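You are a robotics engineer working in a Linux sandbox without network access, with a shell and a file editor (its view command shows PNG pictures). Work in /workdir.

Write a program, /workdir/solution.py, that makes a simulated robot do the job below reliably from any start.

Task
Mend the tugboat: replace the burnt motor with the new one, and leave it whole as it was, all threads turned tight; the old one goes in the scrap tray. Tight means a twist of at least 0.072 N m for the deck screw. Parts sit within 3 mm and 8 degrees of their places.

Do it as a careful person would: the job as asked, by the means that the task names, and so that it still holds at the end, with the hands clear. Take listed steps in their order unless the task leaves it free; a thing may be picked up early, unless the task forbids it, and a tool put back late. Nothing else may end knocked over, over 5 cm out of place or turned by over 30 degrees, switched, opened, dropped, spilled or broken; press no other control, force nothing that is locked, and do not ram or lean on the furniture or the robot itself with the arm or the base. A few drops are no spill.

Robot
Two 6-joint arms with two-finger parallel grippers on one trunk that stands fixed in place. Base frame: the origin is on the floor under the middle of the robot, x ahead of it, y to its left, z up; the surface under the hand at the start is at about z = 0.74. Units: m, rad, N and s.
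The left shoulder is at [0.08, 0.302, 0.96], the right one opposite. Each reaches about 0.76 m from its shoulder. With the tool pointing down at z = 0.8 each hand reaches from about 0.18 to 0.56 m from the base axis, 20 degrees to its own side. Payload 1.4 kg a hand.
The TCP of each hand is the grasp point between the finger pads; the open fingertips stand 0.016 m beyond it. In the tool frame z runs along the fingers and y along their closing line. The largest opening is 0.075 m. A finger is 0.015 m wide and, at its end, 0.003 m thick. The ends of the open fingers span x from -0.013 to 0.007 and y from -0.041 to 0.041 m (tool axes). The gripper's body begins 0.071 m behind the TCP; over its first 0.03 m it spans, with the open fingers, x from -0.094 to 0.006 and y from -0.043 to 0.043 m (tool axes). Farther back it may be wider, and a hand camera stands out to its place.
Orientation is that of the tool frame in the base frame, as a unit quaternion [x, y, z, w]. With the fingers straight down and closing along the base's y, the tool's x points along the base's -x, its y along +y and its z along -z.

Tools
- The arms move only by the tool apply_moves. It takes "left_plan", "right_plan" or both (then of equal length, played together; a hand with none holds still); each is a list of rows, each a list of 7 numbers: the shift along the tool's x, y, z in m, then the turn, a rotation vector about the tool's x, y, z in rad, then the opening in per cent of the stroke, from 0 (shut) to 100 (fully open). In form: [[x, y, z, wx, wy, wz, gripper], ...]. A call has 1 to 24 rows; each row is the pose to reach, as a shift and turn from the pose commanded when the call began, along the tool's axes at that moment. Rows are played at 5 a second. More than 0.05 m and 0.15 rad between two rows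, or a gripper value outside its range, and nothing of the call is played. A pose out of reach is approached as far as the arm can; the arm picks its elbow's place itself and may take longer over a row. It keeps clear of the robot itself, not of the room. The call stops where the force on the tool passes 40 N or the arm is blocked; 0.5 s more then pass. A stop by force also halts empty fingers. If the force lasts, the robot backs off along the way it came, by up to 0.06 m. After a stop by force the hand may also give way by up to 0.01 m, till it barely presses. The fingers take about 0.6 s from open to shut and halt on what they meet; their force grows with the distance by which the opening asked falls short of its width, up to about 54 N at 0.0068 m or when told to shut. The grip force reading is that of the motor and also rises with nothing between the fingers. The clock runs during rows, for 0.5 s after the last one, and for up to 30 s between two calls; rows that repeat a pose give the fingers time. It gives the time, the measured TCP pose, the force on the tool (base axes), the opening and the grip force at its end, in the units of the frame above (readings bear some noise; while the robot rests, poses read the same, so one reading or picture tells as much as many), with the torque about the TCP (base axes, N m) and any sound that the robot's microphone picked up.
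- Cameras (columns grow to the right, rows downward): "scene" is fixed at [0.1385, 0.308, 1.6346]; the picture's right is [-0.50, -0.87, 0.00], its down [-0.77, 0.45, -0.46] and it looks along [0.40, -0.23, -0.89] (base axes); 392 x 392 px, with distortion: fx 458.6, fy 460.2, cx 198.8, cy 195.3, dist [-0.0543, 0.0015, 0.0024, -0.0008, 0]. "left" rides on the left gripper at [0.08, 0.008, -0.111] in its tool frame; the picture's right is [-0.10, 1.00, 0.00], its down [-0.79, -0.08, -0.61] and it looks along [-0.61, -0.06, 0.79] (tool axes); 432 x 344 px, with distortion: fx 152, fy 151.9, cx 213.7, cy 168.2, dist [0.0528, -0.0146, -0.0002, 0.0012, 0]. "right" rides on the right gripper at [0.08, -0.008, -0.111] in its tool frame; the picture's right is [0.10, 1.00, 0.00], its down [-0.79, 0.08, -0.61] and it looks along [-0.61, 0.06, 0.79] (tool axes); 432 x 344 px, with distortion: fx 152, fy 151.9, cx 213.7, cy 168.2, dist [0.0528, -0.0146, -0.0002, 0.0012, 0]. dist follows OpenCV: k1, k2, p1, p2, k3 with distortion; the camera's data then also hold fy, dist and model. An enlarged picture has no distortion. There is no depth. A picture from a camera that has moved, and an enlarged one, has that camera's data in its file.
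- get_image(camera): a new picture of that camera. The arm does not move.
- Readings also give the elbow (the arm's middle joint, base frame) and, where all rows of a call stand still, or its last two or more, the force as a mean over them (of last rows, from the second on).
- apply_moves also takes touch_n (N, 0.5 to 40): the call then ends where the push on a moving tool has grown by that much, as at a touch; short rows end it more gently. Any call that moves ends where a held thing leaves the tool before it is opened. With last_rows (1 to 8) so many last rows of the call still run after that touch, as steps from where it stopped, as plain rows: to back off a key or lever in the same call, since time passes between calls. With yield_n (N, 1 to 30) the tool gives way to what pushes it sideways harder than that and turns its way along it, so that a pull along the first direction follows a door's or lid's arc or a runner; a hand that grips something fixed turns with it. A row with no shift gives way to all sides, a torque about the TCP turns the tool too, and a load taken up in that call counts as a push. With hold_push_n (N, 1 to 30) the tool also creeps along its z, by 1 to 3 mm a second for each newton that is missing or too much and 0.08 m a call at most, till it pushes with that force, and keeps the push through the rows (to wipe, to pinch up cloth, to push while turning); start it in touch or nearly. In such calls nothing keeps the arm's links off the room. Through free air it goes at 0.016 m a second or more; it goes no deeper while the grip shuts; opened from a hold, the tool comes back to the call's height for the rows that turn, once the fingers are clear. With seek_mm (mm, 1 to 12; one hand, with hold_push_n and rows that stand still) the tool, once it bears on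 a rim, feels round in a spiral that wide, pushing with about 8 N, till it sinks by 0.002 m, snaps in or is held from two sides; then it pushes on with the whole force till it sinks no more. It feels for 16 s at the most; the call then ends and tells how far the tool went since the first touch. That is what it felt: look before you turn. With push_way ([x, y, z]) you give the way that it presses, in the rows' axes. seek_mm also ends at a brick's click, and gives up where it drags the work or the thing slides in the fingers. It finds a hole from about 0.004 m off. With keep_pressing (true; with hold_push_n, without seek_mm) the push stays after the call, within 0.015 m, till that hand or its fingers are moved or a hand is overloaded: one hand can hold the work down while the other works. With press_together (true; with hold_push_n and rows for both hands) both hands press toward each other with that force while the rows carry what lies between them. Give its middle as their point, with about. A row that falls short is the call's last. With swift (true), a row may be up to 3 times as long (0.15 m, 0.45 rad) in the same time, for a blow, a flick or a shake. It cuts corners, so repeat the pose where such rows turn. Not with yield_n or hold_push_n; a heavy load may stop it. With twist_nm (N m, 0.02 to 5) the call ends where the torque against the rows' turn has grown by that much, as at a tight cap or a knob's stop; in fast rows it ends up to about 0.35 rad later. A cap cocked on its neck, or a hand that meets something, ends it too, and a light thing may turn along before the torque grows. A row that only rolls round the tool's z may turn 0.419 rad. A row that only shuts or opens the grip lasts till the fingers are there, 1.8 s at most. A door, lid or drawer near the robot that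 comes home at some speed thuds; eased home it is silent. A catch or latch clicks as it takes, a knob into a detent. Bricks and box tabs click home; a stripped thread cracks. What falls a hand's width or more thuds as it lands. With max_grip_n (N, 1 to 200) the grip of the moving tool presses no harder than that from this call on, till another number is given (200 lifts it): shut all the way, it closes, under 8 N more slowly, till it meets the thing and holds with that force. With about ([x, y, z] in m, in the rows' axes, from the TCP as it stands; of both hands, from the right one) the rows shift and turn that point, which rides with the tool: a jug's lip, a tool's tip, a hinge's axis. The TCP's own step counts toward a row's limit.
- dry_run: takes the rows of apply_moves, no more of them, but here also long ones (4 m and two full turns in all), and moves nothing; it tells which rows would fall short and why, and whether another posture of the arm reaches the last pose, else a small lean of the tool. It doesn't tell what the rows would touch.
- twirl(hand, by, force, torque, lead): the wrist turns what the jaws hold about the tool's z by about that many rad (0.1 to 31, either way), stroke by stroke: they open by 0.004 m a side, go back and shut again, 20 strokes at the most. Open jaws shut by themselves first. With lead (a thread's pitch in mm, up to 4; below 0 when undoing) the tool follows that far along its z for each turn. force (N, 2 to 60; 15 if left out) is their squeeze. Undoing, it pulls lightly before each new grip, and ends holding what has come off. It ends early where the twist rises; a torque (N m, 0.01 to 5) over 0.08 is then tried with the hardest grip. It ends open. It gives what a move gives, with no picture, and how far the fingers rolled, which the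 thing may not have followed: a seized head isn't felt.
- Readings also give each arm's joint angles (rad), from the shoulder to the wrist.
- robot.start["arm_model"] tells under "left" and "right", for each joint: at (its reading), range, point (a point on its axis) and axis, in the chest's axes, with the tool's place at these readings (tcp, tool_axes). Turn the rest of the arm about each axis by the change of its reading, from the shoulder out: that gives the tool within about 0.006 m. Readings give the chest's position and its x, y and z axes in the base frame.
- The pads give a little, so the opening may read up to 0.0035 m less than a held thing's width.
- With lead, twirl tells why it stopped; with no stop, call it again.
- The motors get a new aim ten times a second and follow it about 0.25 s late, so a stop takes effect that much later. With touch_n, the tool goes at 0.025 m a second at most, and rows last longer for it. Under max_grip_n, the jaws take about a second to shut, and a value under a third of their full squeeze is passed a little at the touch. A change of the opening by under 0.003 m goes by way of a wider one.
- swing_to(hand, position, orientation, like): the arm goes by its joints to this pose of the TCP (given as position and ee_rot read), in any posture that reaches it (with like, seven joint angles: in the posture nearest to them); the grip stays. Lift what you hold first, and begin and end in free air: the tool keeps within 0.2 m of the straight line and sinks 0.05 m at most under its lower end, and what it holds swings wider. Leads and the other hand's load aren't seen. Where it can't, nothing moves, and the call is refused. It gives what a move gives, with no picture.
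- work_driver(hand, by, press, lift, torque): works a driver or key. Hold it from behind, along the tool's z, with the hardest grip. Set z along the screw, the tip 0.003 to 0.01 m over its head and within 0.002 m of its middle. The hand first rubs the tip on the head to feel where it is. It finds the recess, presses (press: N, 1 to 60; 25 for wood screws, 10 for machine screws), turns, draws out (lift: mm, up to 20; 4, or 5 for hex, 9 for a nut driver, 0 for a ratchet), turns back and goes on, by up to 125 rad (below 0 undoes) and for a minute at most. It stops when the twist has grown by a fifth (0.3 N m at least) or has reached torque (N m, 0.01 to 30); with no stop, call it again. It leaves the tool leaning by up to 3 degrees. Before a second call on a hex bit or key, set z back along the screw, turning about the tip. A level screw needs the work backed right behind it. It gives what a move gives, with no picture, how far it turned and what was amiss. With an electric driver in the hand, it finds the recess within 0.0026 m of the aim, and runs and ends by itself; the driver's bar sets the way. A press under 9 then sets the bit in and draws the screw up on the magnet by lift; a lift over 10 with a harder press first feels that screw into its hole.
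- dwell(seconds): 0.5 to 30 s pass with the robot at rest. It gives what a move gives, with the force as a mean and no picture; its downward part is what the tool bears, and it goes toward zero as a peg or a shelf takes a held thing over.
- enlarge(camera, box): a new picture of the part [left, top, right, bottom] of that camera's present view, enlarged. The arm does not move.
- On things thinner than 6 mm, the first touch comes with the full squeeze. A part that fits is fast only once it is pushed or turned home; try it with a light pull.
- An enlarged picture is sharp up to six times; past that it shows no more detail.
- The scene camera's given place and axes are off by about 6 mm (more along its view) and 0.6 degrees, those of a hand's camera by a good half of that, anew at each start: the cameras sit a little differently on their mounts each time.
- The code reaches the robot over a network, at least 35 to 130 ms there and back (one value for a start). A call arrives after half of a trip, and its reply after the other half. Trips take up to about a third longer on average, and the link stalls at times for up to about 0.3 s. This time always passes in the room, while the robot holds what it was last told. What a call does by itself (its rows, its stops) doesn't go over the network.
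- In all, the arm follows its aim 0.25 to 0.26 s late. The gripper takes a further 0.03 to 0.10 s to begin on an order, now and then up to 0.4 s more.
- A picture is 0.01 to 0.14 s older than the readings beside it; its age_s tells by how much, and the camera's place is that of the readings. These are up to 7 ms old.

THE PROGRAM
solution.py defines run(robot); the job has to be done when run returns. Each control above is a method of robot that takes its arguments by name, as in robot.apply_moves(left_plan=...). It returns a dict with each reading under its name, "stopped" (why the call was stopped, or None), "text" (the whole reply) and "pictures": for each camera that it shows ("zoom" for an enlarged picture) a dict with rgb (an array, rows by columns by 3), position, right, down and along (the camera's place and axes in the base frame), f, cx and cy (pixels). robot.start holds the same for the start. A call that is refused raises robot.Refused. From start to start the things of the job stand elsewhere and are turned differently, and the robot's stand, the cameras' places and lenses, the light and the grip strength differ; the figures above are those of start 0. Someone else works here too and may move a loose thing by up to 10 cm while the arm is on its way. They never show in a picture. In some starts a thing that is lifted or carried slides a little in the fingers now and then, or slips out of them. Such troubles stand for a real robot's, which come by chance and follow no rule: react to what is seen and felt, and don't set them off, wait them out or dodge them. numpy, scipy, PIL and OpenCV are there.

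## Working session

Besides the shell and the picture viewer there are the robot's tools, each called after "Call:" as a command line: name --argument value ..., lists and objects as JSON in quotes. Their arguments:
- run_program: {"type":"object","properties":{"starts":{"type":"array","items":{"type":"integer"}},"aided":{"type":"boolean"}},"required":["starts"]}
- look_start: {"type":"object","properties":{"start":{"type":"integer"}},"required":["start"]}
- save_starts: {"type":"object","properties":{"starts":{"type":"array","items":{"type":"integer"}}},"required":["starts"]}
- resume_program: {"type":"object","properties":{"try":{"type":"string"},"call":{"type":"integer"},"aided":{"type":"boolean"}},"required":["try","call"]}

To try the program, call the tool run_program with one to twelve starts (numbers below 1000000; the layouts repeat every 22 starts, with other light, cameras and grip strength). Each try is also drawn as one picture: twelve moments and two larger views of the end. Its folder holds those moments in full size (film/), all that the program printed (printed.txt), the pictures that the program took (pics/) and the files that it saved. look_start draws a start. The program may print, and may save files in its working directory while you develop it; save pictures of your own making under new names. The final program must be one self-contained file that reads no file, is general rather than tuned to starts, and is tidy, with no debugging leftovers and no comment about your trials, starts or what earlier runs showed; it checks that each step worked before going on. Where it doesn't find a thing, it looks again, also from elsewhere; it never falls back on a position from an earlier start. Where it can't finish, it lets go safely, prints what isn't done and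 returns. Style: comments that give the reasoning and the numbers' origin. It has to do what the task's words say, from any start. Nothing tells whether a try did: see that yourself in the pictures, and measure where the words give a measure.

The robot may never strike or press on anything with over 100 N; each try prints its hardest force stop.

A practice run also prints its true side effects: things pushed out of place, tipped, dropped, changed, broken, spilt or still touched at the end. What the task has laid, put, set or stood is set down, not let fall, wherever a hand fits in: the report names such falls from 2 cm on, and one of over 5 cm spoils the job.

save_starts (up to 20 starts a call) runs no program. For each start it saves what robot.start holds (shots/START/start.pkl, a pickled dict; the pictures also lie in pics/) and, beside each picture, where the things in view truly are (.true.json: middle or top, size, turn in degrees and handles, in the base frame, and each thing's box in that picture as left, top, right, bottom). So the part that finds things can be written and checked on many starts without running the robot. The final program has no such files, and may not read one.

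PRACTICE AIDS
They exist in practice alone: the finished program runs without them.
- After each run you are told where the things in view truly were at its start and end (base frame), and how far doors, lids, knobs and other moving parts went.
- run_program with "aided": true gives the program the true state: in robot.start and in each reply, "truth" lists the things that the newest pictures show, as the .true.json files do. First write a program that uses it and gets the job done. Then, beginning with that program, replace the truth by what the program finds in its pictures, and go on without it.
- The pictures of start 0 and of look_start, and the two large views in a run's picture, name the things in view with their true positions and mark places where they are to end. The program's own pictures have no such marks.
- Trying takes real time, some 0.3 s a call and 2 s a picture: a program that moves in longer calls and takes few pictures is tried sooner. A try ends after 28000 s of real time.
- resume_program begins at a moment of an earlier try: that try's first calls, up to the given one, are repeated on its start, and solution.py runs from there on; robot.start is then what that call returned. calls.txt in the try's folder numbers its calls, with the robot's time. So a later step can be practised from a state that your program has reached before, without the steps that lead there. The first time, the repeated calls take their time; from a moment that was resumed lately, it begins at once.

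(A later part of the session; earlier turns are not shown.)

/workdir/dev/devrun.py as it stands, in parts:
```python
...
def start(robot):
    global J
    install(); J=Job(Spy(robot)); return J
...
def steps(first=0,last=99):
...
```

```bash
cd /workdir/dev; cat devrun.py; cat dbg.py; cat final.py; cat build.sh; ls ../runs | tail -15; ls ../runs/058_start47; tail -30 ../runs/058_start47/calls.txt; cat ../runs/058_start47/printed.txt
```

```text
"""development wrapper: logs, overlays, snapshots"""
from dbg import *
import traceback, os
TIMES=[]
class Spy:
    def __init__(s,robot,n=0): s.r=robot; s.start=robot.start; s.n=n; s.truth={}; s.Refused=robot.Refused; s.note(robot.start); s.pics=0
    def note(s,r):
        T=r.get('truth') or []
        for name in {t['name'] for t in T if 'centre' in t}: s.truth[name]=[dict(t,at=s.n) for t in T if t['name']==name and 'centre' in t]
    def __getattr__(s,name):
        f=getattr(s.r,name)
        def g(**k):
            t=time.time(); r=f(**k); s.note(r); TIMES.append((name,len(k.get('left_plan') or k.get('right_plan') or ()),time.time()-t,r.get('clock'),list(r.get('pictures') or ())))
            s.pics+=name in('enlarge','get_image'); s.n+=1
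            for l in r['text'].split('\n'):
                if any(w in l for w in ('heard','out of reach','would meet','stopped','left the')): print(f'   #{s.n} ! {l[:200]}')
            return r
        return g
J=None; K=[0]; DEPTH=[0]
def spy(): return J.link.robot
def origin():
    p=J.link.stand[:2,3]; return np.r_[np.round((p-[15,26])/50)*50+[15,26],740]
DATA=[]
def rec(s,r,*a,**k): DATA.append((s.name,s.chain,s.command,s.read,s.q,s.value('force'),s.value('torque'),k.get('free',True)))
def where(*names):
    for n,ts in spy().truth.items():
        if any(x in n for x in names):
            for t in sorted(ts,key=lambda t:t['centre'][1]):
                print(f"   T@{t['at']}",n,1000*np.array(t['centre'])-origin(),'yaw',t['yaw'],'tilt',t['tilt'],np.array(t['foot_top_z'])*1000-740)
def state(arm,tag=''):
    print(f'   #{spy().n} {tag} {arm.name} tip',apply(arm.true,TIP),'off',fmt(difference(arm.aim,arm.true)),'F',np.array(arm.value('force')),'M',np.round(arm.value('torque'),2).tolist(),'gap %.1f ff %.1f'%(arm.gap,arm.value('finger_force')))
def hook(cls,name,after):
    f=getattr(cls,name)
    def g(s,*a,**k):
        r=f(s,*a,**k); after(s,r,*a,**k); return r
    setattr(cls,name,g)
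def trace(cls,*names):
    for name in names:
        if not hasattr(cls,name): continue
        def mk(f,name):
            def g(s,*a,**k):
                print(f'#{spy().n} '+'.'*DEPTH[0]+name,*[x.name if isinstance(x,Arm) else fT(x) if getattr(x,"shape",0)==(4,4) else x for x in a if not callable(x) and not isinstance(x,list)])
                DEPTH[0]+=1
                try: return f(s,*a,**k)
                finally: DEPTH[0]-=1
            return g
        setattr(cls,name,mk(getattr(cls,name),name))
def onfit(v,r,bodies,*a,**k):
    K[0]+=1; txt=' '.join(f'{b.matched}/{b.seen}' for b in bodies)
    cv2.imwrite(f'v{K[0]:03d}.jpg',draw(v,bodies,1.5,f'v{K[0]} #{spy().n} {txt}')[:,:,::-1],[1,88])
    pickle.dump((v.rgb,v.f,v.centre,v.camera,[b.T for b in bodies]),open(f'v{K[0]:03d}.pkl','wb'))
    print(f'      v{K[0]} {txt} cam',fmt(r[0]),'body',fT(bodies[-1].T))
OUT=sys.stdout
def say(*a): print(*a,file=OUT); print(*a)
Grip.__repr__=lambda g:f'Grip(place {np.round(g.place,1)} {fT(g.pose)} w{g.width} skew{g.skew})'
def install():
    sys.stdout=open('log.txt','w',buffering=1)
    hook(View,'fit',onfit); hook(Arm,'press',lambda s,r,*a,**k: state(s,f'press{a}')); hook(Job,'check_load',lambda s,r,a,*b,**k: (print('   load',a.load and fT(inv(a.load[1]))),where('hull',a.load[0] if a.load else 'hull')))
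    hook(Arm,'calibrate',lambda s,r: print('   eye',s.name,s.eye[:3,3]))
    hook(Arm,'jaws',lambda s,r,*a,**k: state(s,'jaws'))
    hook(Arm,'move',lambda s,r,*a,**k: state(s,'move'))
    
    trace(Job,'travel','rest','find','find_stand','survey','hold_boat','release_boat','take_off','park','lay_down','pick_up','put_on','undo','tighten','check_load','scrap','fetch','recover','inspect')
    def note(s,*a):
        a=[fmt(x) if getattr(x,'shape',0)==(6,) else round(float(x),2) if isinstance(x,float) else x for x in a]
        state(s.left,'NOTE '+' '.join(map(str,a)))
        if a[0] in('turned','head'): where('deck screw')
        if a[0] in('seat','pressed'): where('hull',a[1])
    Job.note=note
def snapshot(tag):
    r=J.link.robot; J.link.robot=None
    pickle.dump((J,r.n,r.truth),open(f'snap_{tag}.pkl','wb')); J.link.robot=r
    (say if tag in('fail',13) else print)(f'SNAP {tag} at call {r.n} pics {r.pics} clock',J.link.reading.get('clock'))
def start(robot):
    global J
    install(); J=Job(Spy(robot)); return J
def resume(robot,run,tag):
    global J
    install(); J,n,truth=pickle.load(open(f'/workdir/runs/{run}/snap_{tag}.pkl','rb')); J.link.robot=Spy(robot,n); J.link.robot.truth=truth
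    J.link.heard=''; J.__dict__.setdefault('driven',{'aft':0.,'fore':0.}); J.__dict__.setdefault('idle',{'aft':[],'fore':[]})
    return J
def steps(first=0,last=99):
    try:
        for k,(text,f) in enumerate(J.steps()):
            if first<=k<=last:
                print('=====',k,text)
                def g():
                    try: f()
                    except Exception as e: traceback.print_exc(file=sys.stdout); say(f'  #{spy().n} step',k,repr(e)); snapshot(f'err{spy().n}'); raise
                if not J.attempt(text,g): raise Failed('gave up at '+text)
                snapshot(k)
                where('hull','deck','wheelhouse','motor','clip','scrap')
        return True
    except Exception as e: traceback.print_exc(file=sys.stdout); say('FAIL',repr(e)); snapshot('fail')
    finally: chartpic(); pickle.dump(TIMES,open('times.pkl','wb'))
def chartpic():
    h=J.heights(); save(cv2.resize(np.dstack([np.clip(h*2.5,0,255),J.chart.bare*120,~J.chart.seen*150]).astype('u1')[::-1,::-1],None,fx=2,fy=2,interpolation=0),'chart.png')

def zoom(arm,points,margin,name,b=None,k=1.5):
    v=arm.shoot(points,margin); im=cv2.resize(v.rgb,None,fx=k,fy=k,interpolation=cv2.INTER_CUBIC)
    save(tile([im,draw(v,b,k,name)],2) if b else im,name+'.png'); pickle.dump((v.rgb,v.f,v.centre,v.camera,J.hull,arm.true),open(name+'.pkl','wb')); return v
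def truepose(name):
    t=spy().truth.get({'deck':'boat deck','clip':'motor clip'}.get(name,name))
    if not t: return '?'
    t=t[0]; return f"T@{t['at']} {1000*np.array(t['centre'])-origin()} yaw {t['yaw']-90} tilt {t['tilt']}"
_install=install
def install():
    _install()
    def loc(s,r,arm,name,*a): print('   LOC',name,r,fT(s.loose[name]@level(0,4.2*('motor' in name))),truepose(name),'unsure %.1f elbow %.2f'%(arm.unsure,arm.q[2]))
    hook(Job,'locate',loc)
    hook(Job,'find',lambda s,r,name: print('   FOUND',name,fT(s.loose[name]@level(0,4.2*('motor' in name))),truepose(name)))
def gname(g): return f'Grip(yaw {hand_yaw(g.pose)-g.skew:.0f} pitch {np.degrees(np.arcsin(-g.pose[2,0])):.0f} skew {g.skew})'
Grip.__repr__=gname
import sys; sys.path.insert(0,'/workdir/dev')
import tug, numpy as np, cv2, pickle, time, copy
from tug import *
np.set_printoptions(precision=1, suppress=True, linewidth=170)
def draw(v,bodies,s=2,text=''):
    im=cv2.resize(v.rgb,None,fx=s,fy=s,interpolation=cv2.INTER_CUBIC)
    for b in bodies:
        P,goal,n,w=v.matches(b,bodies,2); u=v.pixels(apply(b.T,P))
        for x,g in zip(u,(w>0)&(np.abs(((goal-u)*n).sum(1))<1.5)):
            cv2.circle(im,tuple(int(round(16*((a+.5)*s-.5))) for a in x),14,(0,255,255) if g else (255,0,0),-1,cv2.LINE_AA,4)
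    cv2.putText(im,text,(4,im.shape[0]-6),0,.5,(255,0,255),1,cv2.LINE_AA)
    return im
def fmt(e): return '(%.1f %.1f %.1f | %.1f %.1f %.1f)'%(*e[:3],*np.degrees(e[3:]))
def fT(T): return fmt(difference(np.eye(4),T))
def tile(ims,cols):
    h=max(i.shape[0] for i in ims);w=max(i.shape[1] for i in ims);rows=(len(ims)+cols-1)//cols
    W=np.zeros((h*rows,w*cols,3),np.uint8)
    for k,i in enumerate(ims): W[h*(k//cols):h*(k//cols)+i.shape[0],w*(k%cols):w*(k%cols)+i.shape[1]]=i
    return W
def save(im,name='/workdir/dev/a.png'): cv2.imwrite(name,np.ascontiguousarray(im[:,:,::-1]))
import re,subprocess
s=open('/workdir/dev/tug.py').read()
s=s.replace('''    def note(self, *a):
        pass

''','')
s=''.join(l for l in s.splitlines(True) if 'self.note(' not in l)
assert 'note(' not in s
open('/workdir/solution.py','w').write(s)
print(len(s.splitlines()),'lines'); subprocess.run('python3 -m pyflakes /workdir/solution.py; python3 -m pycodestyle --max-line-length=120 /workdir/solution.py | head',shell=True)
#!/bin/bash
cd /workdir/dev; cat src/[a-z]_*.py > tug.py; python3 -m pyflakes tug.py 2>/dev/null; awk 'length>120{print "long line " NR}' tug.py
055_start41
056_start39
057_start39
058_start46
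058_start47
058_start48
058_start49
058_start50
058_start51
058_start52
058_start53
058_start54
058_start55
058_start56
058_start57
calls.txt
film
film.png
pics
printed.txt
solution.py
383 672.7 s enlarge
384 674.9 s apply_moves
385 675.0 s enlarge
386 675.5 s enlarge
387 675.8 s enlarge
388 677.1 s apply_moves
389 677.9 s apply_moves
390 679.0 s apply_moves
391 680.2 s apply_moves
392 681.4 s apply_moves
393 682.5 s apply_moves
394 683.7 s apply_moves
395 684.9 s apply_moves
396 686.1 s apply_moves
397 688.2 s apply_moves
398 693.0 s apply_moves
399 694.0 s apply_moves
400 699.7 s apply_moves
401 701.1 s apply_moves
402 701.1 s enlarge
403 701.6 s enlarge
404 702.2 s enlarge
405 703.6 s apply_moves
406 706.2 s apply_moves
407 707.6 s apply_moves
408 708.8 s apply_moves
409 709.5 s apply_moves
410 711.1 s apply_moves
411 713.3 s apply_moves
412 717.9 s apply_moves
While trying to put the new motor in: the hand is stopped too high to let the new motor go
While trying to put the new motor in: the hand is stopped too high to let the new motor go
While trying to put the new motor in: the hand is stopped too high to let the new motor go
While trying to put the new motor in: the right arm was stopped on its way
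Not done: put the new motor in; put the clip on; put the deck on; tighten the aft screw; tighten the fore screw; put the wheelhouse on; move the hands clear.
```

```bash
cd /workdir/dev; cat src/a_geometry.py
```

```text
"""Replace the burnt motor of the toy tugboat.

The left hand does the work and the right one holds the hull down while snap fits are pulled. The screwdriver stays
where it is: upright it would need the hand some 0.2 m above the boat, where the arm does not reach that far, and the
screw heads stand proud enough for the fingers. The loosened screws stay in their holes and travel with the deck.

Lengths are in mm. Places are given in the stand's frame: origin on the table under the middle of the boat, y towards
the stern, z up. The joint readings are several mm and degrees off, so each hand keeps measuring its true pose by
fitting the edges of the stand and the boat in its own pictures. The parts' sizes were measured in such pictures.
"""
from collections import namedtuple
from itertools import product

import cv2
import numpy as np
from scipy.interpolate import CubicSpline
from scipy.optimize import least_squares
from scipy.spatial import ConvexHull
from scipy.spatial.transform import Rotation


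class Failed(Exception):
    """A step could not be done; the text says what is wrong."""


class Slipped(Failed):
    """A part has left the fingers."""


# ---------------------------------------------------------------------------------------------------------- geometry

UP = np.array([0., 0., 1.])
TIP = np.array([0., 0., 15.5])  # middle of the fingertips' ends, in the tool frame
WRIST = np.array([-44., 0., -166.])  # where the last two joints' axes meet


def unit(v):
    return v / (np.linalg.norm(v, axis=-1, keepdims=True) + 1e-12)


def rot(v):
    return cv2.Rodrigues(np.asarray(v, float))[0]


def rotvec(R):
    return Rotation.from_matrix(R[:3, :3]).as_rotvec()


def pose(p=(0, 0, 0), R=np.eye(3)):
    T = np.eye(4)
    T[:3, :3], T[:3, 3] = R, p
    return T


def level(x=0., y=0., z=0., yaw=0.):
    """Pose of an upright thing; yaw in degrees."""
    return pose((x, y, z), rot(UP * np.radians(yaw)))


def heading(T):
    """Yaw of an upright thing, in degrees."""
    return bearing(T[:2, 0])


def inv(T):
    return pose(-T[:3, :3].T @ T[:3, 3], T[:3, :3].T)


def apply(T, points):
    return np.asarray(points, float) @ T[:3, :3].T + T[:3, 3]


def bearing(way):
    return np.degrees(np.arctan2(way[1], way[0]))


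def raised(T, dz):
    return level(z=dz) @ T


def difference(A, B):
    """Shift and turn that take pose A to pose B, in the axes that both are given in."""
    return np.r_[B[:3, 3] - A[:3, 3], rotvec(B[:3, :3] @ A[:3, :3].T)]


def nudged(T, change):
    return pose(T[:3, 3] + change[:3], rot(change[3:]) @ T[:3, :3])


def between(A, B, step, turn=0.1, count=1):
    """At least count poses on the straight way from A (left out) to B, at most step mm and turn rad apart."""
    change = difference(A, B)
    n = int(np.ceil(max(1, count, np.linalg.norm(change[:3]) / step, np.linalg.norm(change[3:]) / turn)))
    return [nudged(A, change * k / n) for k in range(1, n + 1)]


def down(yaw=0., pitch=0., roll=0.):
    """Tool axes with the fingers down, in degrees. At yaw 0 they close along y and the camera is on the robot's side.

    Pitch leans the hand towards its camera and keeps the pads upright; roll leans it along the closing line.
    """
    yaw, pitch, roll = np.radians([yaw, pitch, roll])
    return rot(UP * yaw) @ np.diag([-1., 1., -1.]) @ rot([0, -pitch, 0]) @ rot([roll, 0, 0])


def hand_yaw(T):
    """The yaw in the sense of down(), whatever the pitch."""
    return bearing((T[1, 1], -T[0, 1]))


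def tool_at(place, R, point=TIP):
    """The tool pose with axes R that puts a point of the tool at this place."""
    return pose(np.asarray(place, float) - R @ point, R)


def miss(A, B):
    """How far apart two poses are, in mm and degrees."""
    change = difference(A, B)
    return np.linalg.norm(change[:3]), np.degrees(np.linalg.norm(change[3:]))
```

```bash
cd /workdir/dev; cat > /workdir/solution.py <<'E'
import sys; sys.path.insert(0,'/workdir/dev')
import devrun as D
from dbg import *
def run(robot):
    J=D.start(robot); D.steps(0,7)
E
```

```text
(no output)
```

Call:
run_program --starts '[47,50,56]' --aided true

```text
start 47: the program ran to its end; ended at 741 s after 435 calls; force stops 0; side effects: none; picture: runs/059_start47/film.png
truly, at the start (base frame, m): tugboat hull middle [0.465, 0.026, 0.775], turned -90.0 degrees; new motor middle [0.589, -0.247, 0.748], turned 83.0 degrees; boat deck middle [0.465, 0.026, 0.805], turned -90.0 degrees; wheelhouse middle [0.465, 0.004, 0.808], turned -90.0 degrees; scrap tray top [0.457, -0.22, 0.744], turned 42.0 degrees; cross screwdriver middle [0.315, -0.195, 0.755], turned -107.0 degrees; scrap tray middle [0.457, -0.22, 0.752], turned 42.0 degrees; screw tray middle [0.575, 0.23, 0.746], turned -90.0 degrees
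truly, at the end (base frame, m): tugboat hull middle [0.464, 0.025, 0.775], turned -89.0 degrees; new motor middle [0.464, 0.059, 0.772], turned 90.0 degrees; boat deck middle [0.402, 0.19, 0.761], turned -136.0 degrees; blue cell middle [0.481, 0.007, 0.769], turned -89.0 degrees; motor clip middle [0.37, -0.019, 0.749], turned -90.0 degrees; wheelhouse middle [0.37, 0.064, 0.756], turned -91.0 degrees; scrap tray top [0.458, -0.221, 0.744], turned 42.0 degrees; screw tray middle [0.575, 0.23, 0.746], turned -90.0 degrees; cross screwdriver middle [0.315, -0.195, 0.755], turned -107.0 degrees; scrap tray middle [0.458, -0.221, 0.752], turned 42.0 degrees; tugboat leaflet middle [0.766, 0.086, 0.873], turned -101.0 degrees
  #356 step 7 Failed('the hand is stopped too high to let the new motor go')
  #370 step 7 Failed('the hand is stopped too high to let the new motor go')

start 50: the program ran to its end; ended at 906 s after 460 calls; force stops 0; side effects: none; picture: runs/059_start50/film.png
truly, at the start (base frame, m): tugboat hull middle [0.565, 0.176, 0.775], turned -90.0 degrees; new motor middle [0.481, 0.088, 0.748], turned -73.0 degrees; boat deck middle [0.565, 0.176, 0.805], turned -90.0 degrees; wheelhouse middle [0.565, 0.154, 0.808], turned -90.0 degrees; scrap tray top [0.555, -0.072, 0.744], turned -87.0 degrees; cross screwdriver middle [0.423, -0.049, 0.755], turned -110.0 degrees; scrap tray middle [0.555, -0.072, 0.752], turned -87.0 degrees
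truly, at the end (base frame, m): tugboat hull middle [0.566, 0.175, 0.775], turned -90.0 degrees; new motor middle [0.567, 0.209, 0.772], turned 89.0 degrees; boat deck middle [0.487, 0.372, 0.761], turned -91.0 degrees; blue cell middle [0.582, 0.157, 0.769], turned -90.0 degrees; motor clip middle [0.393, 0.211, 0.749], turned -89.0 degrees; wheelhouse middle [0.472, 0.212, 0.756], turned -90.0 degrees; burnt motor middle [0.538, -0.061, 0.752], turned 143.0 degrees; scrap tray top [0.556, -0.072, 0.744], turned -87.0 degrees; screw tray middle [0.675, 0.38, 0.746], turned -90.0 degrees; tugboat leaflet middle [0.853, 0.229, 0.873], turned -96.0 degrees; scrap tray middle [0.556, -0.072, 0.752], turned -87.0 degrees; cross screwdriver middle [0.423, -0.049, 0.755], turned -110.0 degrees

start 56: the program ran to its end; ended at 702 s after 390 calls; force stops 0; side effects: none; picture: runs/059_start56/film.png
truly, at the start (base frame, m): tugboat hull middle [0.515, 0.176, 0.775], turned -90.0 degrees; new motor middle [0.625, 0.027, 0.748], turned -153.0 degrees; boat deck middle [0.515, 0.176, 0.805], turned -90.0 degrees; wheelhouse middle [0.515, 0.154, 0.808], turned -90.0 degrees; scrap tray top [0.666, -0.087, 0.744], turned -141.0 degrees; cross screwdriver middle [0.417, -0.063, 0.755], turned -117.0 degrees; screw tray middle [0.625, 0.38, 0.746], turned -90.0 degrees
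truly, at the end (base frame, m): tugboat hull middle [0.514, 0.175, 0.775], turned -90.0 degrees; new motor middle [0.515, 0.208, 0.772], turned 89.0 degrees; boat deck middle [0.437, 0.371, 0.761], turned -91.0 degrees; blue cell middle [0.53, 0.157, 0.769], turned -90.0 degrees; motor clip middle [0.42, 0.131, 0.749], turned -90.0 degrees; deck screw middle [0.447, 0.441, 0.746], turned 47.0 degrees; wheelhouse middle [0.419, 0.212, 0.756], turned -90.0 degrees; scrap tray top [0.667, -0.087, 0.744], turned -141.0 degrees; screw tray middle [0.625, 0.38, 0.746], turned -90.0 degrees; cross screwdriver middle [0.417, -0.063, 0.755], turned -117.0 degrees; tugboat leaflet middle [0.813, 0.274, 0.873], turned -95.0 degrees; scrap tray middle [0.667, -0.087, 0.752], turned -141.0 degrees
```

```bash
cd /workdir/runs/059_start47; awk '/===== 7/{f=1} f' log.txt | grep -v '^      v' | cut -c1-220 | head -150
```

```text
===== 7 put the new motor in
#325 fetch new motor
#325 .pick_up new motor right Grip(yaw -0 pitch 30 skew 0) False
#325 ..travel right (116.3 -273.1 54.9 | 8.6 149.8 -2.3) 52
#325 ...rest left
   LOC new motor True (124.9 -278.6 5.0 | 0.0 0.0 -6.8) T@329 [ 124. -273.    8.] yaw -7.0 tilt 0 unsure 3.0 elbow 1.35
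#330 .pick_up new motor right Grip(yaw -0 pitch 20 skew 0) True
#330 ..travel right (119.8 -276.2 52.9 | 9.5 159.7 -1.7) 52
   LOC new motor True (125.7 -280.0 5.1 | 0.0 0.0 -7.4) T@332 [ 124. -273.    8.] yaw -7.0 tilt 0 unsure 4.0 elbow 0.99
   #334 move right tip [ 126.1 -277.1   34.4] off (0.1 1.1 -0.1 | 0.1 0.1 0.2) F [-7.  -1.2  2.3] M [-0.02, 0.08, 0.05] gap 52.2 ff 0.2
   #335 move right tip [ 126.9 -278.8   24.8] off (0.9 -0.6 -1.7 | 0.1 -0.3 0.1) F [-11.9  -0.8   1. ] M [0.0, 0.03, 0.02] gap 52.2 ff 0.0
   LOC new motor True (124.8 -281.1 5.2 | 0.0 0.0 -7.3) T@335 [ 124. -273.    8.] yaw -7.0 tilt 0 unsure 3.8 elbow 1.00
   #337 move right tip [ 123.5 -280.6   16.8] off (-1.4 -1.4 0.2 | 0.1 0.3 -0.1) F [-0.2  1.1  2.4] M [0.0, 0.07, 0.01] gap 52.2 ff 0.1
   #338 move right tip [ 125.  -279.     3.4] off (0.1 0.2 0.8 | 0.1 0.2 0.0) F [ 0.3 -0.5  3.1] M [-0.02, 0.07, -0.01] gap 52.2 ff 0.1
   #339 jaws right tip [ 125.  -279.2    3.2] off (0.1 0.0 0.7 | 0.1 0.2 0.0) F [0.  0.3 2.6] M [0.0, 0.07, 0.01] gap 36.4 ff 11.9
#340 ..check_load right
   #341 NOTE load new motor 0.51 (-0.7 0.4 0.2 | 0.9 -0.2 0.8) left tip [-194.8  407.2  225.2] off (-0.6 2.5 0.7 | 0.6 0.5 -0.3) F [-0.3 -0.9 -1.3] M [0.12, 0.03, 0.03] gap 32.0 ff 0.1
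   load (-6.0 5.3 12.7 | -1.4 160.3 1.2)
   T@340 new motor [ 124. -273.   39.] yaw 83.0 tilt 0 [31. 46.]
   T@340 tugboat hull [ 0. -1. 35.] yaw -90.0 tilt 0 [ 8. 63.]
#341 .park right
#341 ..travel right (-180.0 41.3 56.2 | -1.4 160.3 1.2)
#344 ..check_load right
   #345 NOTE load new motor 0.61 (-0.7 0.5 0.3 | 0.2 -0.7 0.6) left tip [-194.9  407.1  225.5] off (-0.7 2.4 1.0 | 0.6 0.5 -0.3) F [ 0.1 -1.  -0.1] M [0.06, -0.01, 0.05] gap 32.0 ff 0.0
   load (-5.9 5.4 12.7 | -0.9 160.9 0.3)
   T@344 new motor [-178.   37.   44.] yaw 91.0 tilt 1 [36. 51.]
   T@344 tugboat hull [ 0. -1. 35.] yaw -90.0 tilt 0 [ 8. 63.]
   #348 move right tip [-174.8   42.    40.7] off (-0.0 0.6 -0.8 | -0.1 -0.1 -0.1) F [-2.5 -4.7  1.5] M [0.05, 0.0, 0.06] gap 36.4 ff 11.0
#348 ..lay_down right (-174.0 36.0 7.5 | 0.0 0.0 0.0)
   #349 ! right hand out of reach, approached as far as the arm can: row 3 (row 3: the arm would meet the robot's body; short by 0.009 m and 0.0 rad)
   #350 ! right hand out of reach, approached as far as the arm can: row 1 (row 1: the arm would meet the robot's body; short by 0.003 m and 0.017 rad)
   #350 move right tip [-174.9   41.6   31.8] off (0.0 0.0 0.0 | 0.0 0.0 0.0) F [ 0.9 -0.3  2. ] M [-0.09, 0.08, 0.06] gap 36.4 ff 11.8
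   #351 ! right hand out of reach, approached as far as the arm can: row 1 (row 1: the arm would meet the robot's body; short by 0.003 m and 0.017 rad)
   #351 move right tip [-174.8   41.4   31.7] off (0.0 0.0 0.0 | 0.0 0.0 0.0) F [ 1.  -0.7  2.6] M [-0.04, 0.04, 0.08] gap 36.4 ff 11.6
   #352 ! right hand out of reach, approached as far as the arm can: row 1 (row 1: the arm would meet the robot's body; short by 0.004 m and 0.017 rad)
   #352 move right tip [-175.    41.5   31.7] off (0.0 0.0 0.0 | 0.0 0.0 0.0) F [-0.3 -0.8  2.9] M [-0.08, 0.05, 0.04] gap 36.4 ff 11.9
   #353 ! right hand out of reach, approached as far as the arm can: row 1 (row 1: the arm would meet the robot's body; short by 0.004 m and 0.017 rad)
   #353 move right tip [-175.    41.3   31.6] off (0.0 0.0 0.0 | 0.0 0.0 0.0) F [0.1 0.  2.8] M [-0.09, 0.03, 0.05] gap 36.4 ff 11.3
   #354 ! right hand out of reach, approached as far as the arm can: row 1 (row 1: the arm would meet the robot's body; short by 0.003 m and 0.017 rad)
   #354 move right tip [-174.9   41.3   31.5] off (0.0 0.0 0.0 | 0.0 0.0 0.0) F [ 0.1 -1.1  1.8] M [-0.08, 0.03, 0.09] gap 36.4 ff 11.5
   #355 ! right hand out of reach, approached as far as the arm can: row 1 (row 1: the arm would meet the robot's body; short by 0.003 m and 0.0 rad)
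   #355 move right tip [-174.9   41.1   31.4] off (0.0 0.0 0.0 | 0.0 0.0 0.0) F [-0.2 -0.8  1.6] M [-0.08, 0.06, 0.05] gap 36.4 ff 11.6
   #356 ! right hand out of reach, approached as far as the arm can: row 2 (row 2: the arm would meet the robot's body; short by 0.004 m and 0.017 rad)
   #356 move right tip [-174.7   41.1   30.5] off (0.0 0.0 0.0 | 0.0 0.0 0.0) F [-1.  -3.   2.3] M [-0.08, 0.03, 0.08] gap 36.4 ff 11.6
   #356 NOTE laid new motor left tip [-194.9  407.   225.5] off (-0.7 2.3 1.0 | 0.6 0.5 -0.3) F [ 0.2 -0.9  0.2] M [0.06, -0.02, 0.06] gap 32.0 ff 0.1
Traceback (most recent call last):
  File "/workdir/dev/devrun.py", line 88, in g
    try: f()
         ~^^
  File "/workdir/dev/tug.py", line 1750, in <lambda>
    ('put the new motor in', lambda: self.install('new motor')),
                                     ~~~~~~~~~~~~^^^^^^^^^^^^^
  File "/workdir/dev/tug.py", line 1681, in install
    self.fetch(name, lambda: self.home_ways(name))
    ~~~~~~~~~~^^^^^^^^^^^^^^^^^^^^^^^^^^^^^^^^^^^^
  File "/workdir/dev/devrun.py", line 44, in g
    try: return f(s,*a,**k)
                ~^^^^^^^^^^
  File "/workdir/dev/tug.py", line 1359, in fetch
    self.park(arm, ways)
    ~~~~~~~~~^^^^^^^^^^^
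  File "/workdir/dev/devrun.py", line 44, in g
    try: return f(s,*a,**k)
                ~^^^^^^^^^^
  File "/workdir/dev/tug.py", line 1323, in park
    self.lay_down(arm, T)
    ~~~~~~~~~~~~~^^^^^^^^
  File "/workdir/dev/devrun.py", line 44, in g
    try: return f(s,*a,**k)
                ~^^^^^^^^^^
  File "/workdir/dev/tug.py", line 1302, in lay_down
    raise Failed(f'the hand is stopped too high to let the {name} go')
tug.Failed: the hand is stopped too high to let the new motor go
  #356 step 7 Failed('the hand is stopped too high to let the new motor go')
SNAP err356 at call 356 pics 83 clock 647.6
While trying to put the new motor in: the hand is stopped too high to let the new motor go
#356 recover
#357 .release_boat
#357 fetch new motor
#357 .park right
#357 ..travel right (-179.9 -22.6 56.2 | -0.9 160.9 0.3)
#358 ..check_load right
   #359 NOTE load new motor 0.57 (-0.6 0.7 0.2 | -0.2 -0.5 0.4) left tip [-194.9  407.   225.5] off (-0.7 2.3 1.0 | 0.5 0.4 -0.3) F [-0.2 -0.6  0.3] M [0.09, -0.02, 0.05] gap 32.0 ff 0.1
   load (-5.8 5.4 12.6 | -0.4 160.7 -0.2)
   T@358 new motor [-178.  -23.   45.] yaw 91.0 tilt 1 [38. 53.]
   T@358 tugboat hull [ 0. -1. 35.] yaw -90.0 tilt 0 [ 8. 63.]
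   #362 move right tip [-172.9  -20.5   42. ] off (1.7 2.1 0.5 | 0.3 -0.1 -0.4) F [-3.4 -4.6  1.1] M [0.09, 0.02, 0.04] gap 36.4 ff 11.5
#362 ..lay_down right (-174.0 -28.0 7.5 | 0.0 0.0 0.0)
   #363 ! right hand out of reach, approached as far as the arm can: row 3 (row 3: the arm would meet the robot's body; short by 0.008 m and 0.0 rad)
   #364 ! right hand out of reach, approached as far as the arm can: row 2 (row 2: the arm would meet the robot's body; short by 0.004 m and 0.017 rad)
   #364 move right tip [-174.4  -22.    30.2] off (0.0 0.0 0.0 | 0.0 0.0 0.0) F [-1.2 -0.2  3.8] M [-0.03, 0.08, 0.04] gap 36.4 ff 11.7
   #365 ! right hand out of reach, approached as far as the arm can: row 2 (row 2: the arm would meet the robot's body; short by 0.005 m and 0.017 rad)
   #365 move right tip [-174.2  -21.6   30.4] off (0.0 0.0 0.0 | 0.0 0.0 0.0) F [-1.5  0.5  2.7] M [-0.04, 0.09, 0.03] gap 36.4 ff 11.5
   #366 ! right hand out of reach, approached as far as the arm can: row 1 (row 1: the arm would meet the robot's body; short by 0.003 m and 0.017 rad)
   #366 move right tip [-174.2  -21.6   30.3] off (0.0 0.0 0.0 | 0.0 0.0 0.0) F [-0.2 -0.6  2.2] M [-0.03, 0.07, 0.04] gap 36.4 ff 11.7
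   #367 ! right hand out of reach, approached as far as the arm can: row 1 (row 1: the arm would meet the robot's body; short by 0.003 m and 0.017 rad)
   #367 move right tip [-174.3  -21.7   30.3] off (0.0 0.0 0.0 | 0.0 0.0 0.0) F [-0.8  0.   2.2] M [-0.05, 0.09, 0.05] gap 36.4 ff 11.5
   #368 ! right hand out of reach, approached as far as the arm can: row 2 (row 2: the arm would meet the robot's body; short by 0.004 m and 0.017 rad)
   #368 move right tip [-174.3  -21.7   30.2] off (0.0 0.0 0.0 | 0.0 0.0 0.0) F [-0.5  0.2  3.2] M [-0.01, 0.1, 0.04] gap 36.4 ff 11.4
   #369 ! right hand out of reach, approached as far as the arm can: row 1 (row 1: the arm would meet the robot's body; short by 0.003 m and 0.017 rad)
   #369 move right tip [-174.3  -21.8   30.2] off (0.0 0.0 0.0 | 0.0 0.0 0.0) F [-0.8 -1.2  1.9] M [-0.05, 0.1, 0.09] gap 36.4 ff 11.6
   #370 ! right hand out of reach, approached as far as the arm can: row 2 (row 2: the arm would meet the robot's body; short by 0.004 m and 0.017 rad)
   #370 move right tip [-174.3  -21.8   30.1] off (0.0 0.0 0.0 | 0.0 0.0 0.0) F [-0.3 -0.1  2.5] M [-0.02, 0.11, 0.05] gap 36.4 ff 11.5
   #370 NOTE laid new motor left tip [-194.9  407.   225.6] off (-0.7 2.3 1.1 | 0.5 0.4 -0.3) F [ 0.1 -0.2 -0.4] M [0.08, -0.03, 0.09] gap 32.0 ff 0.0
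Traceback (most recent call last):
  File "/workdir/dev/devrun.py", line 88, in g
    try: f()
         ~^^
  File "/workdir/dev/tug.py", line 1750, in <lambda>
    ('put the new motor in', lambda: self.install('new motor')),
                                     ~~~~~~~~~~~~^^^^^^^^^^^^^
  File "/workdir/dev/tug.py", line 1681, in install
    self.fetch(name, lambda: self.home_ways(name))
    ~~~~~~~~~~^^^^^^^^^^^^^^^^^^^^^^^^^^^^^^^^^^^^
  File "/workdir/dev/devrun.py", line 44, in g
    try: return f(s,*a,**k)
                ~^^^^^^^^^^
  File "/workdir/dev/tug.py", line 1359, in fetch
    self.park(arm, ways)
    ~~~~~~~~~^^^^^^^^^^^
  File "/workdir/dev/devrun.py", line 44, in g
    try: return f(s,*a,**k)
                ~^^^^^^^^^^
  File "/workdir/dev/tug.py", line 1323, in park
    self.lay_down(arm, T)
    ~~~~~~~~~~~~~^^^^^^^^
  File "/workdir/dev/devrun.py", line 44, in g
    try: return f(s,*a,**k)
                ~^^^^^^^^^^
  File "/workdir/dev/tug.py", line 1302, in lay_down
    raise Failed(f'the hand is stopped too high to let the {name} go')
tug.Failed: the hand is stopped too high to let the new motor go
  #370 step 7 Failed('the hand is stopped too high to let the new motor go')
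SNAP err370 at call 370 pics 86 clock 661.5
While trying to put the new motor in: the hand is stopped too high to let the new motor go
#370 recover
#371 .release_boat
#371 fetch new motor
#371 .park right
#371 ..travel right (-163.8 -86.6 56.1 | -0.4 160.7 -0.2)
#372 ..check_load right
   #373 NOTE load new motor 0.57 (-0.4 0.6 -0.1 | -0.3 -0.4 0.5) left tip [-194.9  406.9  225.6] off (-0.7 2.2 1.1 | 0.5 0.4 -0.3) F [ 0.8 -0.4  0.4] M [0.07, -0.02, 0.07] gap 32.0 ff 0.0
   load (-5.6 5.4 12.4 | -0.6 160.6 -0.4)
   T@372 new motor [-162.  -89.   46.] yaw 90.0 tilt 1 [38. 53.]
   T@372 tugboat hull [ 0. -1. 35.] yaw -90.0 tilt 0 [ 8. 63.]
   #376 move right tip [-158.   -87.5   41.8] off (0.4 -0.9 0.5 | 0.2 -0.2 -0.2) F [-3.8 -3.5  1.3] M [-0.02, -0.06, -0.07] gap 36.4 ff 11.9
#376 ..lay_down right (-158.0 -92.0 7.5 | 0.0 0.0 0.0)
   #378 move right tip [-160.2  -87.8    2.2] off (-1.7 -1.1 -1.1 | -0.2 0.5 -0.3) F [-3.8 -5.   8.4] M [0.05, -0.1, -0.02] gap 36.4 ff 11.4
   #379 move right tip [-159.9  -89.     1.4] off (-1.4 -2.3 0.2 | -0.2 0.3 0.0) F [-2.8 -2.  11.9] M [-0.01, -0.05, -0.1] gap 36.4 ff 11.2
   #380 move right tip [-160.6  -88.     1.3] off (-2.1 -1.3 2.1 | -0.1 0.3 0.0) F [ 0.4  0.5 16. ] M [0.15, -0.02, 0.09] gap 36.4 ff 11.4
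```

```bash
cd /workdir/runs/059_start56; awk '/===== 7/{f=1} f' log.txt | grep -v '^      v' | grep -v 'move\|jaws\|T@' | cut -c1-200 | head -70; echo; echo ==========50; cd ../059_start50;  awk '/===== 7/{f=1} f' log.txt | grep -v '^      v' | grep -v 'move\|jaws\|  T@\|NOTE' | cut -c1-200 | head -90
```

```text
===== 7 put the new motor in
#330 fetch new motor
#330 .pick_up new motor right Grip(yaw -90 pitch 50 skew 0) False
#330 ..travel right (101.6 -155.3 52.5 | -31.7 126.9 14.8) 32
#333 .pick_up new motor right Grip(yaw -90 pitch 46 skew 0) True
#333 ..travel right (103.4 -152.7 53.0 | -32.2 130.8 13.7) 32
#336 .pick_up new motor left Grip(yaw -90 pitch 46 skew -28) True
#336 ..travel left (104.2 -146.1 52.6 | 0.2 134.0 -0.1) 49.5
#336 ...rest right
#348 ..check_load left
   #349 NOTE load new motor 0.67 (-5.1 0.1 5.2 | -0.6 -0.3 -0.2) left tip [ 116.4 -148.4   43.3] off (1.8 0.2 1.0 | -0.1 -0.2 -0.4) F [ 5.4 -3.9 -4.3] M [-0.03, -0.12, 0.07] gap 18.8 ff 22.4
   load (0.4 18.7 10.2 | 102.0 99.1 -43.1)
#349 .park left
#349 ..travel left (-173.6 54.7 53.7 | 102.0 99.1 -43.1)
#351 ..check_load left
   #352 NOTE load new motor 0.37 (-5.0 0.9 -0.5 | -0.8 -7.1 -1.3) left tip [-176.3   44.1   41.5] off (-2.3 0.4 -1.3 | 0.4 0.4 0.2) F [-1.5 -0.2  2.8] M [0.06, 0.11, 0.0] gap 18.8 ff 21.7
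   load (-0.4 13.7 8.0 | 107.4 102.3 -37.4)
#355 ..lay_down left (-174.0 36.0 7.5 | 0.0 0.0 0.0)
   #356 NOTE laid new motor left tip [-176.6   38.9    6. ] off (-1.9 -1.0 2.5 | -0.5 0.2 0.0) F [ 2.   3.4 12.4] M [-0.06, -0.1, -0.06] gap 18.8 ff 21.4
   #357 press(2,) left tip [-176.5   38.7    6.1] off (-1.8 -1.2 -0.0 | -0.6 0.2 -0.0) F [-0.7  2.6  2.6] M [-0.09, -0.12, -0.05] gap 18.8 ff 21.7
#359 .pick_up new motor left Grip(yaw 90 pitch -0 skew 0) False
#359 ..travel left (-175.8 38.3 55.0 | 127.3 -127.3 -0.0) 32
#370 ..check_load left
   #371 NOTE load new motor 0.76 (0.1 -0.1 0.2 | 0.7 1.1 0.7) left tip [-175.3   35.1   36.8] off (1.3 -0.8 1.4 | 0.1 -0.1 -0.3) F [ 0.3  0.8 -4.4] M [-0.02, -0.07, 0.0] gap 18.8 ff 21.0
   load (-0.0 2.8 12.2 | -127.5 126.3 1.8)
#371 put_on new motor True
#371 .travel left (-0.1 30.9 88.8 | -127.4 126.5 1.9)
#373 .check_load left
   #374 NOTE load new motor 0.82 (-0.1 0.0 0.5 | -0.2 0.5 -0.2) left tip [ 1.3 30.8 73.8] off (2.2 1.2 0.5 | -0.1 -0.6 -0.1) F [-1.8 -0.4  2.1] M [0.0, 0.01, 0.05] gap 18.8 ff 22.0
   load (-0.1 2.8 12.5 | -126.4 127.1 0.1)
   #380 NOTE down new motor left tip [-0.3 30.7 28.9] off (0.6 -0.4 0.3 | -0.2 0.3 -0.1) F [-0.4  0.   3.3] M [0.02, 0.09, 0.02] gap 18.8 ff 21.9
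   #381 press(4, 0) left tip [-0.2 31.7 28.8] off (0.8 0.6 -0.1 | -0.1 0.2 0.1) F [ 7.9 -1.   3.2] M [-0.02, 0.01, 0.01] gap 18.8 ff 21.4
   #382 press(8, 4) left tip [-0.9 30.9 28. ] off (0.0 -0.2 -0.8 | -0.0 0.2 -0.2) F [ 7.4 -0.6  4.8] M [0.02, 0.0, -0.01] gap 18.8 ff 21.0
   #383 press(2, 8) left tip [-0.1 31.  29.1] off (0.7 -0.2 1.1 | -0.1 0.0 -0.1) F [ 4.5 -2.4  2.7] M [0.03, 0.03, -0.01] gap 18.8 ff 21.1
   #384 press(2, 2) left tip [-0.4 31.  28.4] off (0.5 -0.1 -0.7 | -0.2 0.0 -0.1) F [ 2.2 -0.2  2.4] M [0.04, 0.0, 0.03] gap 18.8 ff 20.9
#385 .check_load left
   #386 NOTE load new motor 0.62 (0.2 -0.2 0.3 | 1.7 0.7 0.1) left tip [-0.3 30.6 28.9] off (0.5 -0.1 -0.7 | -0.2 0.0 -0.1) F [ 2.2 -0.2  2.4] M [0.04, 0.0, 0.03] gap 18.8 ff 20.9
   load (0.1 3.0 12.2 | 126.9 -127.0 -2.5)
   #386 NOTE pressed new motor (0.8 -1.0 0.6 | -0.5 -2.0 -0.4) left tip [-0.3 30.6 28.9] off (0.5 -0.1 -0.7 | -0.2 0.0 -0.1) F [ 2.2 -0.2  2.4] M [0.04, 0.0, 0.03] gap 18.8 ff 20.9
#388 inspect new motor
   #390 NOTE seat new motor (0.5 -0.0 -0.6 | -0.2 -1.6 0.1) left tip [ 0.5 31.9 70.9] off (1.0 0.5 1.4 | -0.2 0.1 0.1) F [-0.7 -0.1 -3.5] M [0.02, -0.08, -0.02] gap 32.0 ff 0.0
The new motor sits 0.8 mm and 1.6 degrees from its place.
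SNAP 7 at call 390 pics 105 clock 700.9

==========50
===== 7 put the new motor in
#403 fetch new motor
#403 .pick_up new motor left Grip(yaw 90 pitch 10 skew 0) False
#403 ..travel left (-85.2 -83.9 55.5 | 102.2 138.0 -8.9) 32
   LOC new motor True (-83.8 -87.5 7.4 | -0.0 -0.0 -162.9) T@405 [-84. -88.   8.] yaw -163.0 tilt 0 unsure 1.2 elbow 1.23
   LOC new motor True (-83.6 -87.4 7.3 | -0.0 -0.0 -163.0) T@408 [-84. -88.   8.] yaw -163.0 tilt 0 unsure 1.2 elbow 1.22
#413 ..check_load left
   load (0.1 1.7 11.2 | -121.7 122.4 11.8)
#414 .park left
#414 ..travel left (-93.1 -58.6 54.7 | -85.1 148.3 8.6)
#416 ..check_load left
   load (0.1 1.7 11.3 | -121.7 122.2 11.5)
#420 ..lay_down left (-94.0 -60.0 7.5 | 0.0 0.0 -30.0)
   #424 press(2,) left tip [-91.5 -55.8   1.5] off (0.2 0.3 -0.9 | 0.0 -0.3 0.4) F [ 3.2 -1.2  3. ] M [0.02, 0.07, 0.02] gap 19.0 ff 22.0
#426 .pick_up new motor left Grip(yaw 90 pitch -10 skew 0) False
#426 ..travel left (-90.6 -54.3 55.5 | 86.1 -148.0 7.5) 32
   LOC new motor True (-91.5 -56.8 6.1 | 0.0 0.0 -30.0) T@428 [-91. -57.   8.] yaw -30.0 tilt 0 unsure 1.1 elbow 1.26
#429 .pick_up new motor left Grip(yaw -90 pitch 30 skew 0) True
#429 ..travel left (-88.0 -50.7 53.5 | 139.3 80.4 -37.3) 32
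   LOC new motor True (-93.4 -57.9 6.9 | 0.0 0.0 -29.8) T@432 [-91. -57.   8.] yaw -30.0 tilt 0 unsure 1.1 elbow 1.23
   LOC new motor True (-93.0 -59.0 7.6 | 0.0 0.0 -29.8) T@435 [-91. -57.   8.] yaw -30.0 tilt 0 unsure 1.1 elbow 1.25
#440 ..check_load left
   load (-0.0 11.4 11.3 | 108.8 108.6 -30.9)
#441 put_on new motor True
#441 .travel left (1.2 39.1 88.0 | 109.1 108.6 -31.3)
#443 .check_load left
   load (0.0 10.7 10.9 | 110.2 110.2 -29.3)
   #451 press(4, 0) left tip [ 0.2 30.7 28.2] off (-0.7 1.2 -1.9 | 0.0 0.4 0.4) F [11.5 -0.6  2.3] M [0.0, 0.04, 0.03] gap 18.8 ff 21.8
   #452 press(8, 4) left tip [ 0.7 30.7 28.7] off (-0.1 1.1 0.4 | -0.0 0.4 0.2) F [-3.1  0.5  3.9] M [-0.09, 0.03, 0.02] gap 18.8 ff 21.5
   #453 press(2, 8) left tip [ 1.7 29.1 30. ] off (0.8 -0.4 1.3 | -0.1 0.2 0.1) F [-13.6  -0.1   0.5] M [-0.04, -0.03, -0.01] gap 18.8 ff 22.0
   #454 press(2, 2) left tip [ 1.8 29.2 29.8] off (0.9 -0.3 -0.3 | -0.1 0.2 0.1) F [-11.2  -0.5   0.1] M [-0.09, -0.08, 0.0] gap 18.8 ff 21.6
#455 .check_load left
   load (0.0 10.7 10.8 | 110.2 109.8 -29.3)
#458 inspect new motor
The new motor sits 1.2 mm and 1.0 degrees from its place.
SNAP 7 at call 460 pics 99 clock 905.5
```

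```bash
cd /workdir/runs; for s in 56 50; do echo == $s; cat 058_start$s/printed.txt; tail -42 058_start$s/calls.txt | awk '{printf "%s:%s:%s  ",$1,$2,$4} END{print ""}'; ls 058_start$s/pics | tail -8; done; grep -n "would meet" */log.txt | grep -v 059_start47 | cut -c1-220 | head -20
```

```text
== 56
While trying to put the new motor in: the right arm was stopped on its way
While trying to put the new motor in: the right arm was stopped on its way
While trying to put the new motor in: the right arm was stopped on its way
While trying to put the new motor in: the right arm was stopped on its way
While drawing back: the right arm was stopped on its way
Not done: put the new motor in; put the clip on; put the deck on; tighten the aft screw; tighten the fore screw; put the wheelhouse on; move the hands clear.
334:604.7:apply_moves  335:607.1:apply_moves  336:608.3:apply_moves  337:609.1:apply_moves  338:610.4:apply_moves  339:612.6:apply_moves  340:615.5:apply_moves  341:615.6:enlarge  342:616.0:enlarge  343:617.3:apply_moves  344:618.7:apply_moves  345:618.9:enlarge  346:619.4:enlarge  347:619.9:enlarge  348:620.5:enlarge  349:621.3:enlarge  350:622.0:enlarge  351:622.6:enlarge  352:625.2:apply_moves  353:625.4:enlarge  354:625.8:enlarge  355:627.2:apply_moves  356:628.6:apply_moves  357:628.8:enlarge  358:630.8:apply_moves  359:632.6:apply_moves  360:634.6:apply_moves  361:636.9:apply_moves  362:637.0:enlarge  363:643.0:apply_moves  364:645.2:apply_moves  365:647.5:apply_moves  366:649.0:apply_moves  367:651.6:apply_moves  368:653.8:apply_moves  369:656.6:apply_moves  370:658.9:apply_moves  371:660.0:apply_moves  372:661.1:apply_moves  373:666.9:apply_moves  374:672.4:apply_moves  375:674.6:apply_moves  
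400_zoom.json
400_zoom.png
401_zoom.json
401_zoom.png
404_zoom.json
404_zoom.png
409_zoom.json
409_zoom.png
== 50
While trying to put the new motor in: the left arm does not reach
While trying to put the new motor in: the left arm does not reach
While trying to put the new motor in: the left arm does not reach
While trying to put the new motor in: the left arm does not reach
Not done: put the new motor in; put the clip on; put the deck on; tighten the aft screw; tighten the fore screw; put the wheelhouse on; move the hands clear.
358:696.8:enlarge  359:702.4:apply_moves  360:707.3:apply_moves  361:707.4:enlarge  362:707.6:enlarge  363:710.1:apply_moves  364:710.3:enlarge  365:711.8:apply_moves  366:712.9:apply_moves  367:714.9:apply_moves  368:714.9:enlarge  369:716.3:apply_moves  370:717.5:apply_moves  371:719.4:apply_moves  372:719.5:enlarge  373:721.0:apply_moves  374:722.1:apply_moves  375:723.5:apply_moves  376:725.0:apply_moves  377:726.0:apply_moves  378:726.9:apply_moves  379:728.1:apply_moves  380:728.9:apply_moves  381:728.9:enlarge  382:729.2:enlarge  383:732.1:apply_moves  384:732.1:enlarge  385:732.5:enlarge  386:738.2:apply_moves  387:739.7:apply_moves  388:739.8:enlarge  389:739.8:enlarge  390:740.1:enlarge  391:741.6:apply_moves  392:744.1:apply_moves  393:745.3:apply_moves  394:746.4:apply_moves  395:747.2:apply_moves  396:749.2:apply_moves  397:751.3:apply_moves  398:755.8:apply_moves  399:756.8:apply_moves  
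433_zoom.json
433_zoom.png
436_zoom.json
436_zoom.png
437_zoom.json
437_zoom.png
438_zoom.json
438_zoom.png
049_start25/log.txt:481:   #361 ! right hand out of reach, approached as far as the arm can: row 23 (row 23: the arm would meet the robot's body; short by 0.015 m and 0.0 rad)
049_start25/log.txt:492:   #365 ! right hand out of reach, approached as far as the arm can: row 1 (row 1: the arm would meet the robot's body; short by 0.013 m and 0.07 rad)
049_start25/log.txt:495:   #366 ! right hand out of reach, approached as far as the arm can: row 1 (row 1: the arm would meet the robot's body; short by 0.011 m and 0.035 rad)
049_start25/log.txt:496:   #367 ! right hand out of reach, approached as far as the arm can: row 2 (row 2: the arm would meet the robot's body; short by 0.004 m and 0.017 rad)
049_start25/log.txt:498:   #368 ! right hand out of reach, approached as far as the arm can: row 1 (row 1: the arm would meet the robot's body; short by 0.004 m and 0.017 rad)
049_start25/log.txt:500:   #369 ! right hand out of reach, approached as far as the arm can: row 1 (row 1: the arm would meet the robot's body; short by 0.004 m and 0.017 rad)
049_start25/log.txt:502:   #370 ! right hand out of reach, approached as far as the arm can: row 2 (row 2: the arm would meet the robot's body; short by 0.004 m and 0.0 rad)
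049_start25/log.txt:504:   #371 ! right hand out of reach, approached as far as the arm can: row 1 (row 1: the arm would meet the robot's body; short by 0.004 m and 0.0 rad)
049_start25/log.txt:506:   #372 ! right hand out of reach, approached as far as the arm can: row 1 (row 1: the arm would meet the robot's body; short by 0.004 m and 0.017 rad)
049_start25/log.txt:508:   #373 ! right hand out of reach, approached as far as the arm can: row 2 (row 2: the arm would meet the robot's body; short by 0.005 m and 0.017 rad)
051_start25/log.txt:7:left hand would fall short: row 8, 9, 10, 11, 12, 13, 14, 15, 16, 17, 18, 19, 20, 21, 22, 23 (row 8: the arm would meet the robot's body; short by 0.011 m and 0.0 rad; no clear posture reaches the l
051_start25/log.txt:8:left hand would fall short: row 12, 13, 14, 15, 16, 17, 18, 19, 20, 21, 22, 23 (row 12: the arm would meet the robot's body; short by 0.004 m and 0.0 rad; no clear posture reaches the last pose from
```

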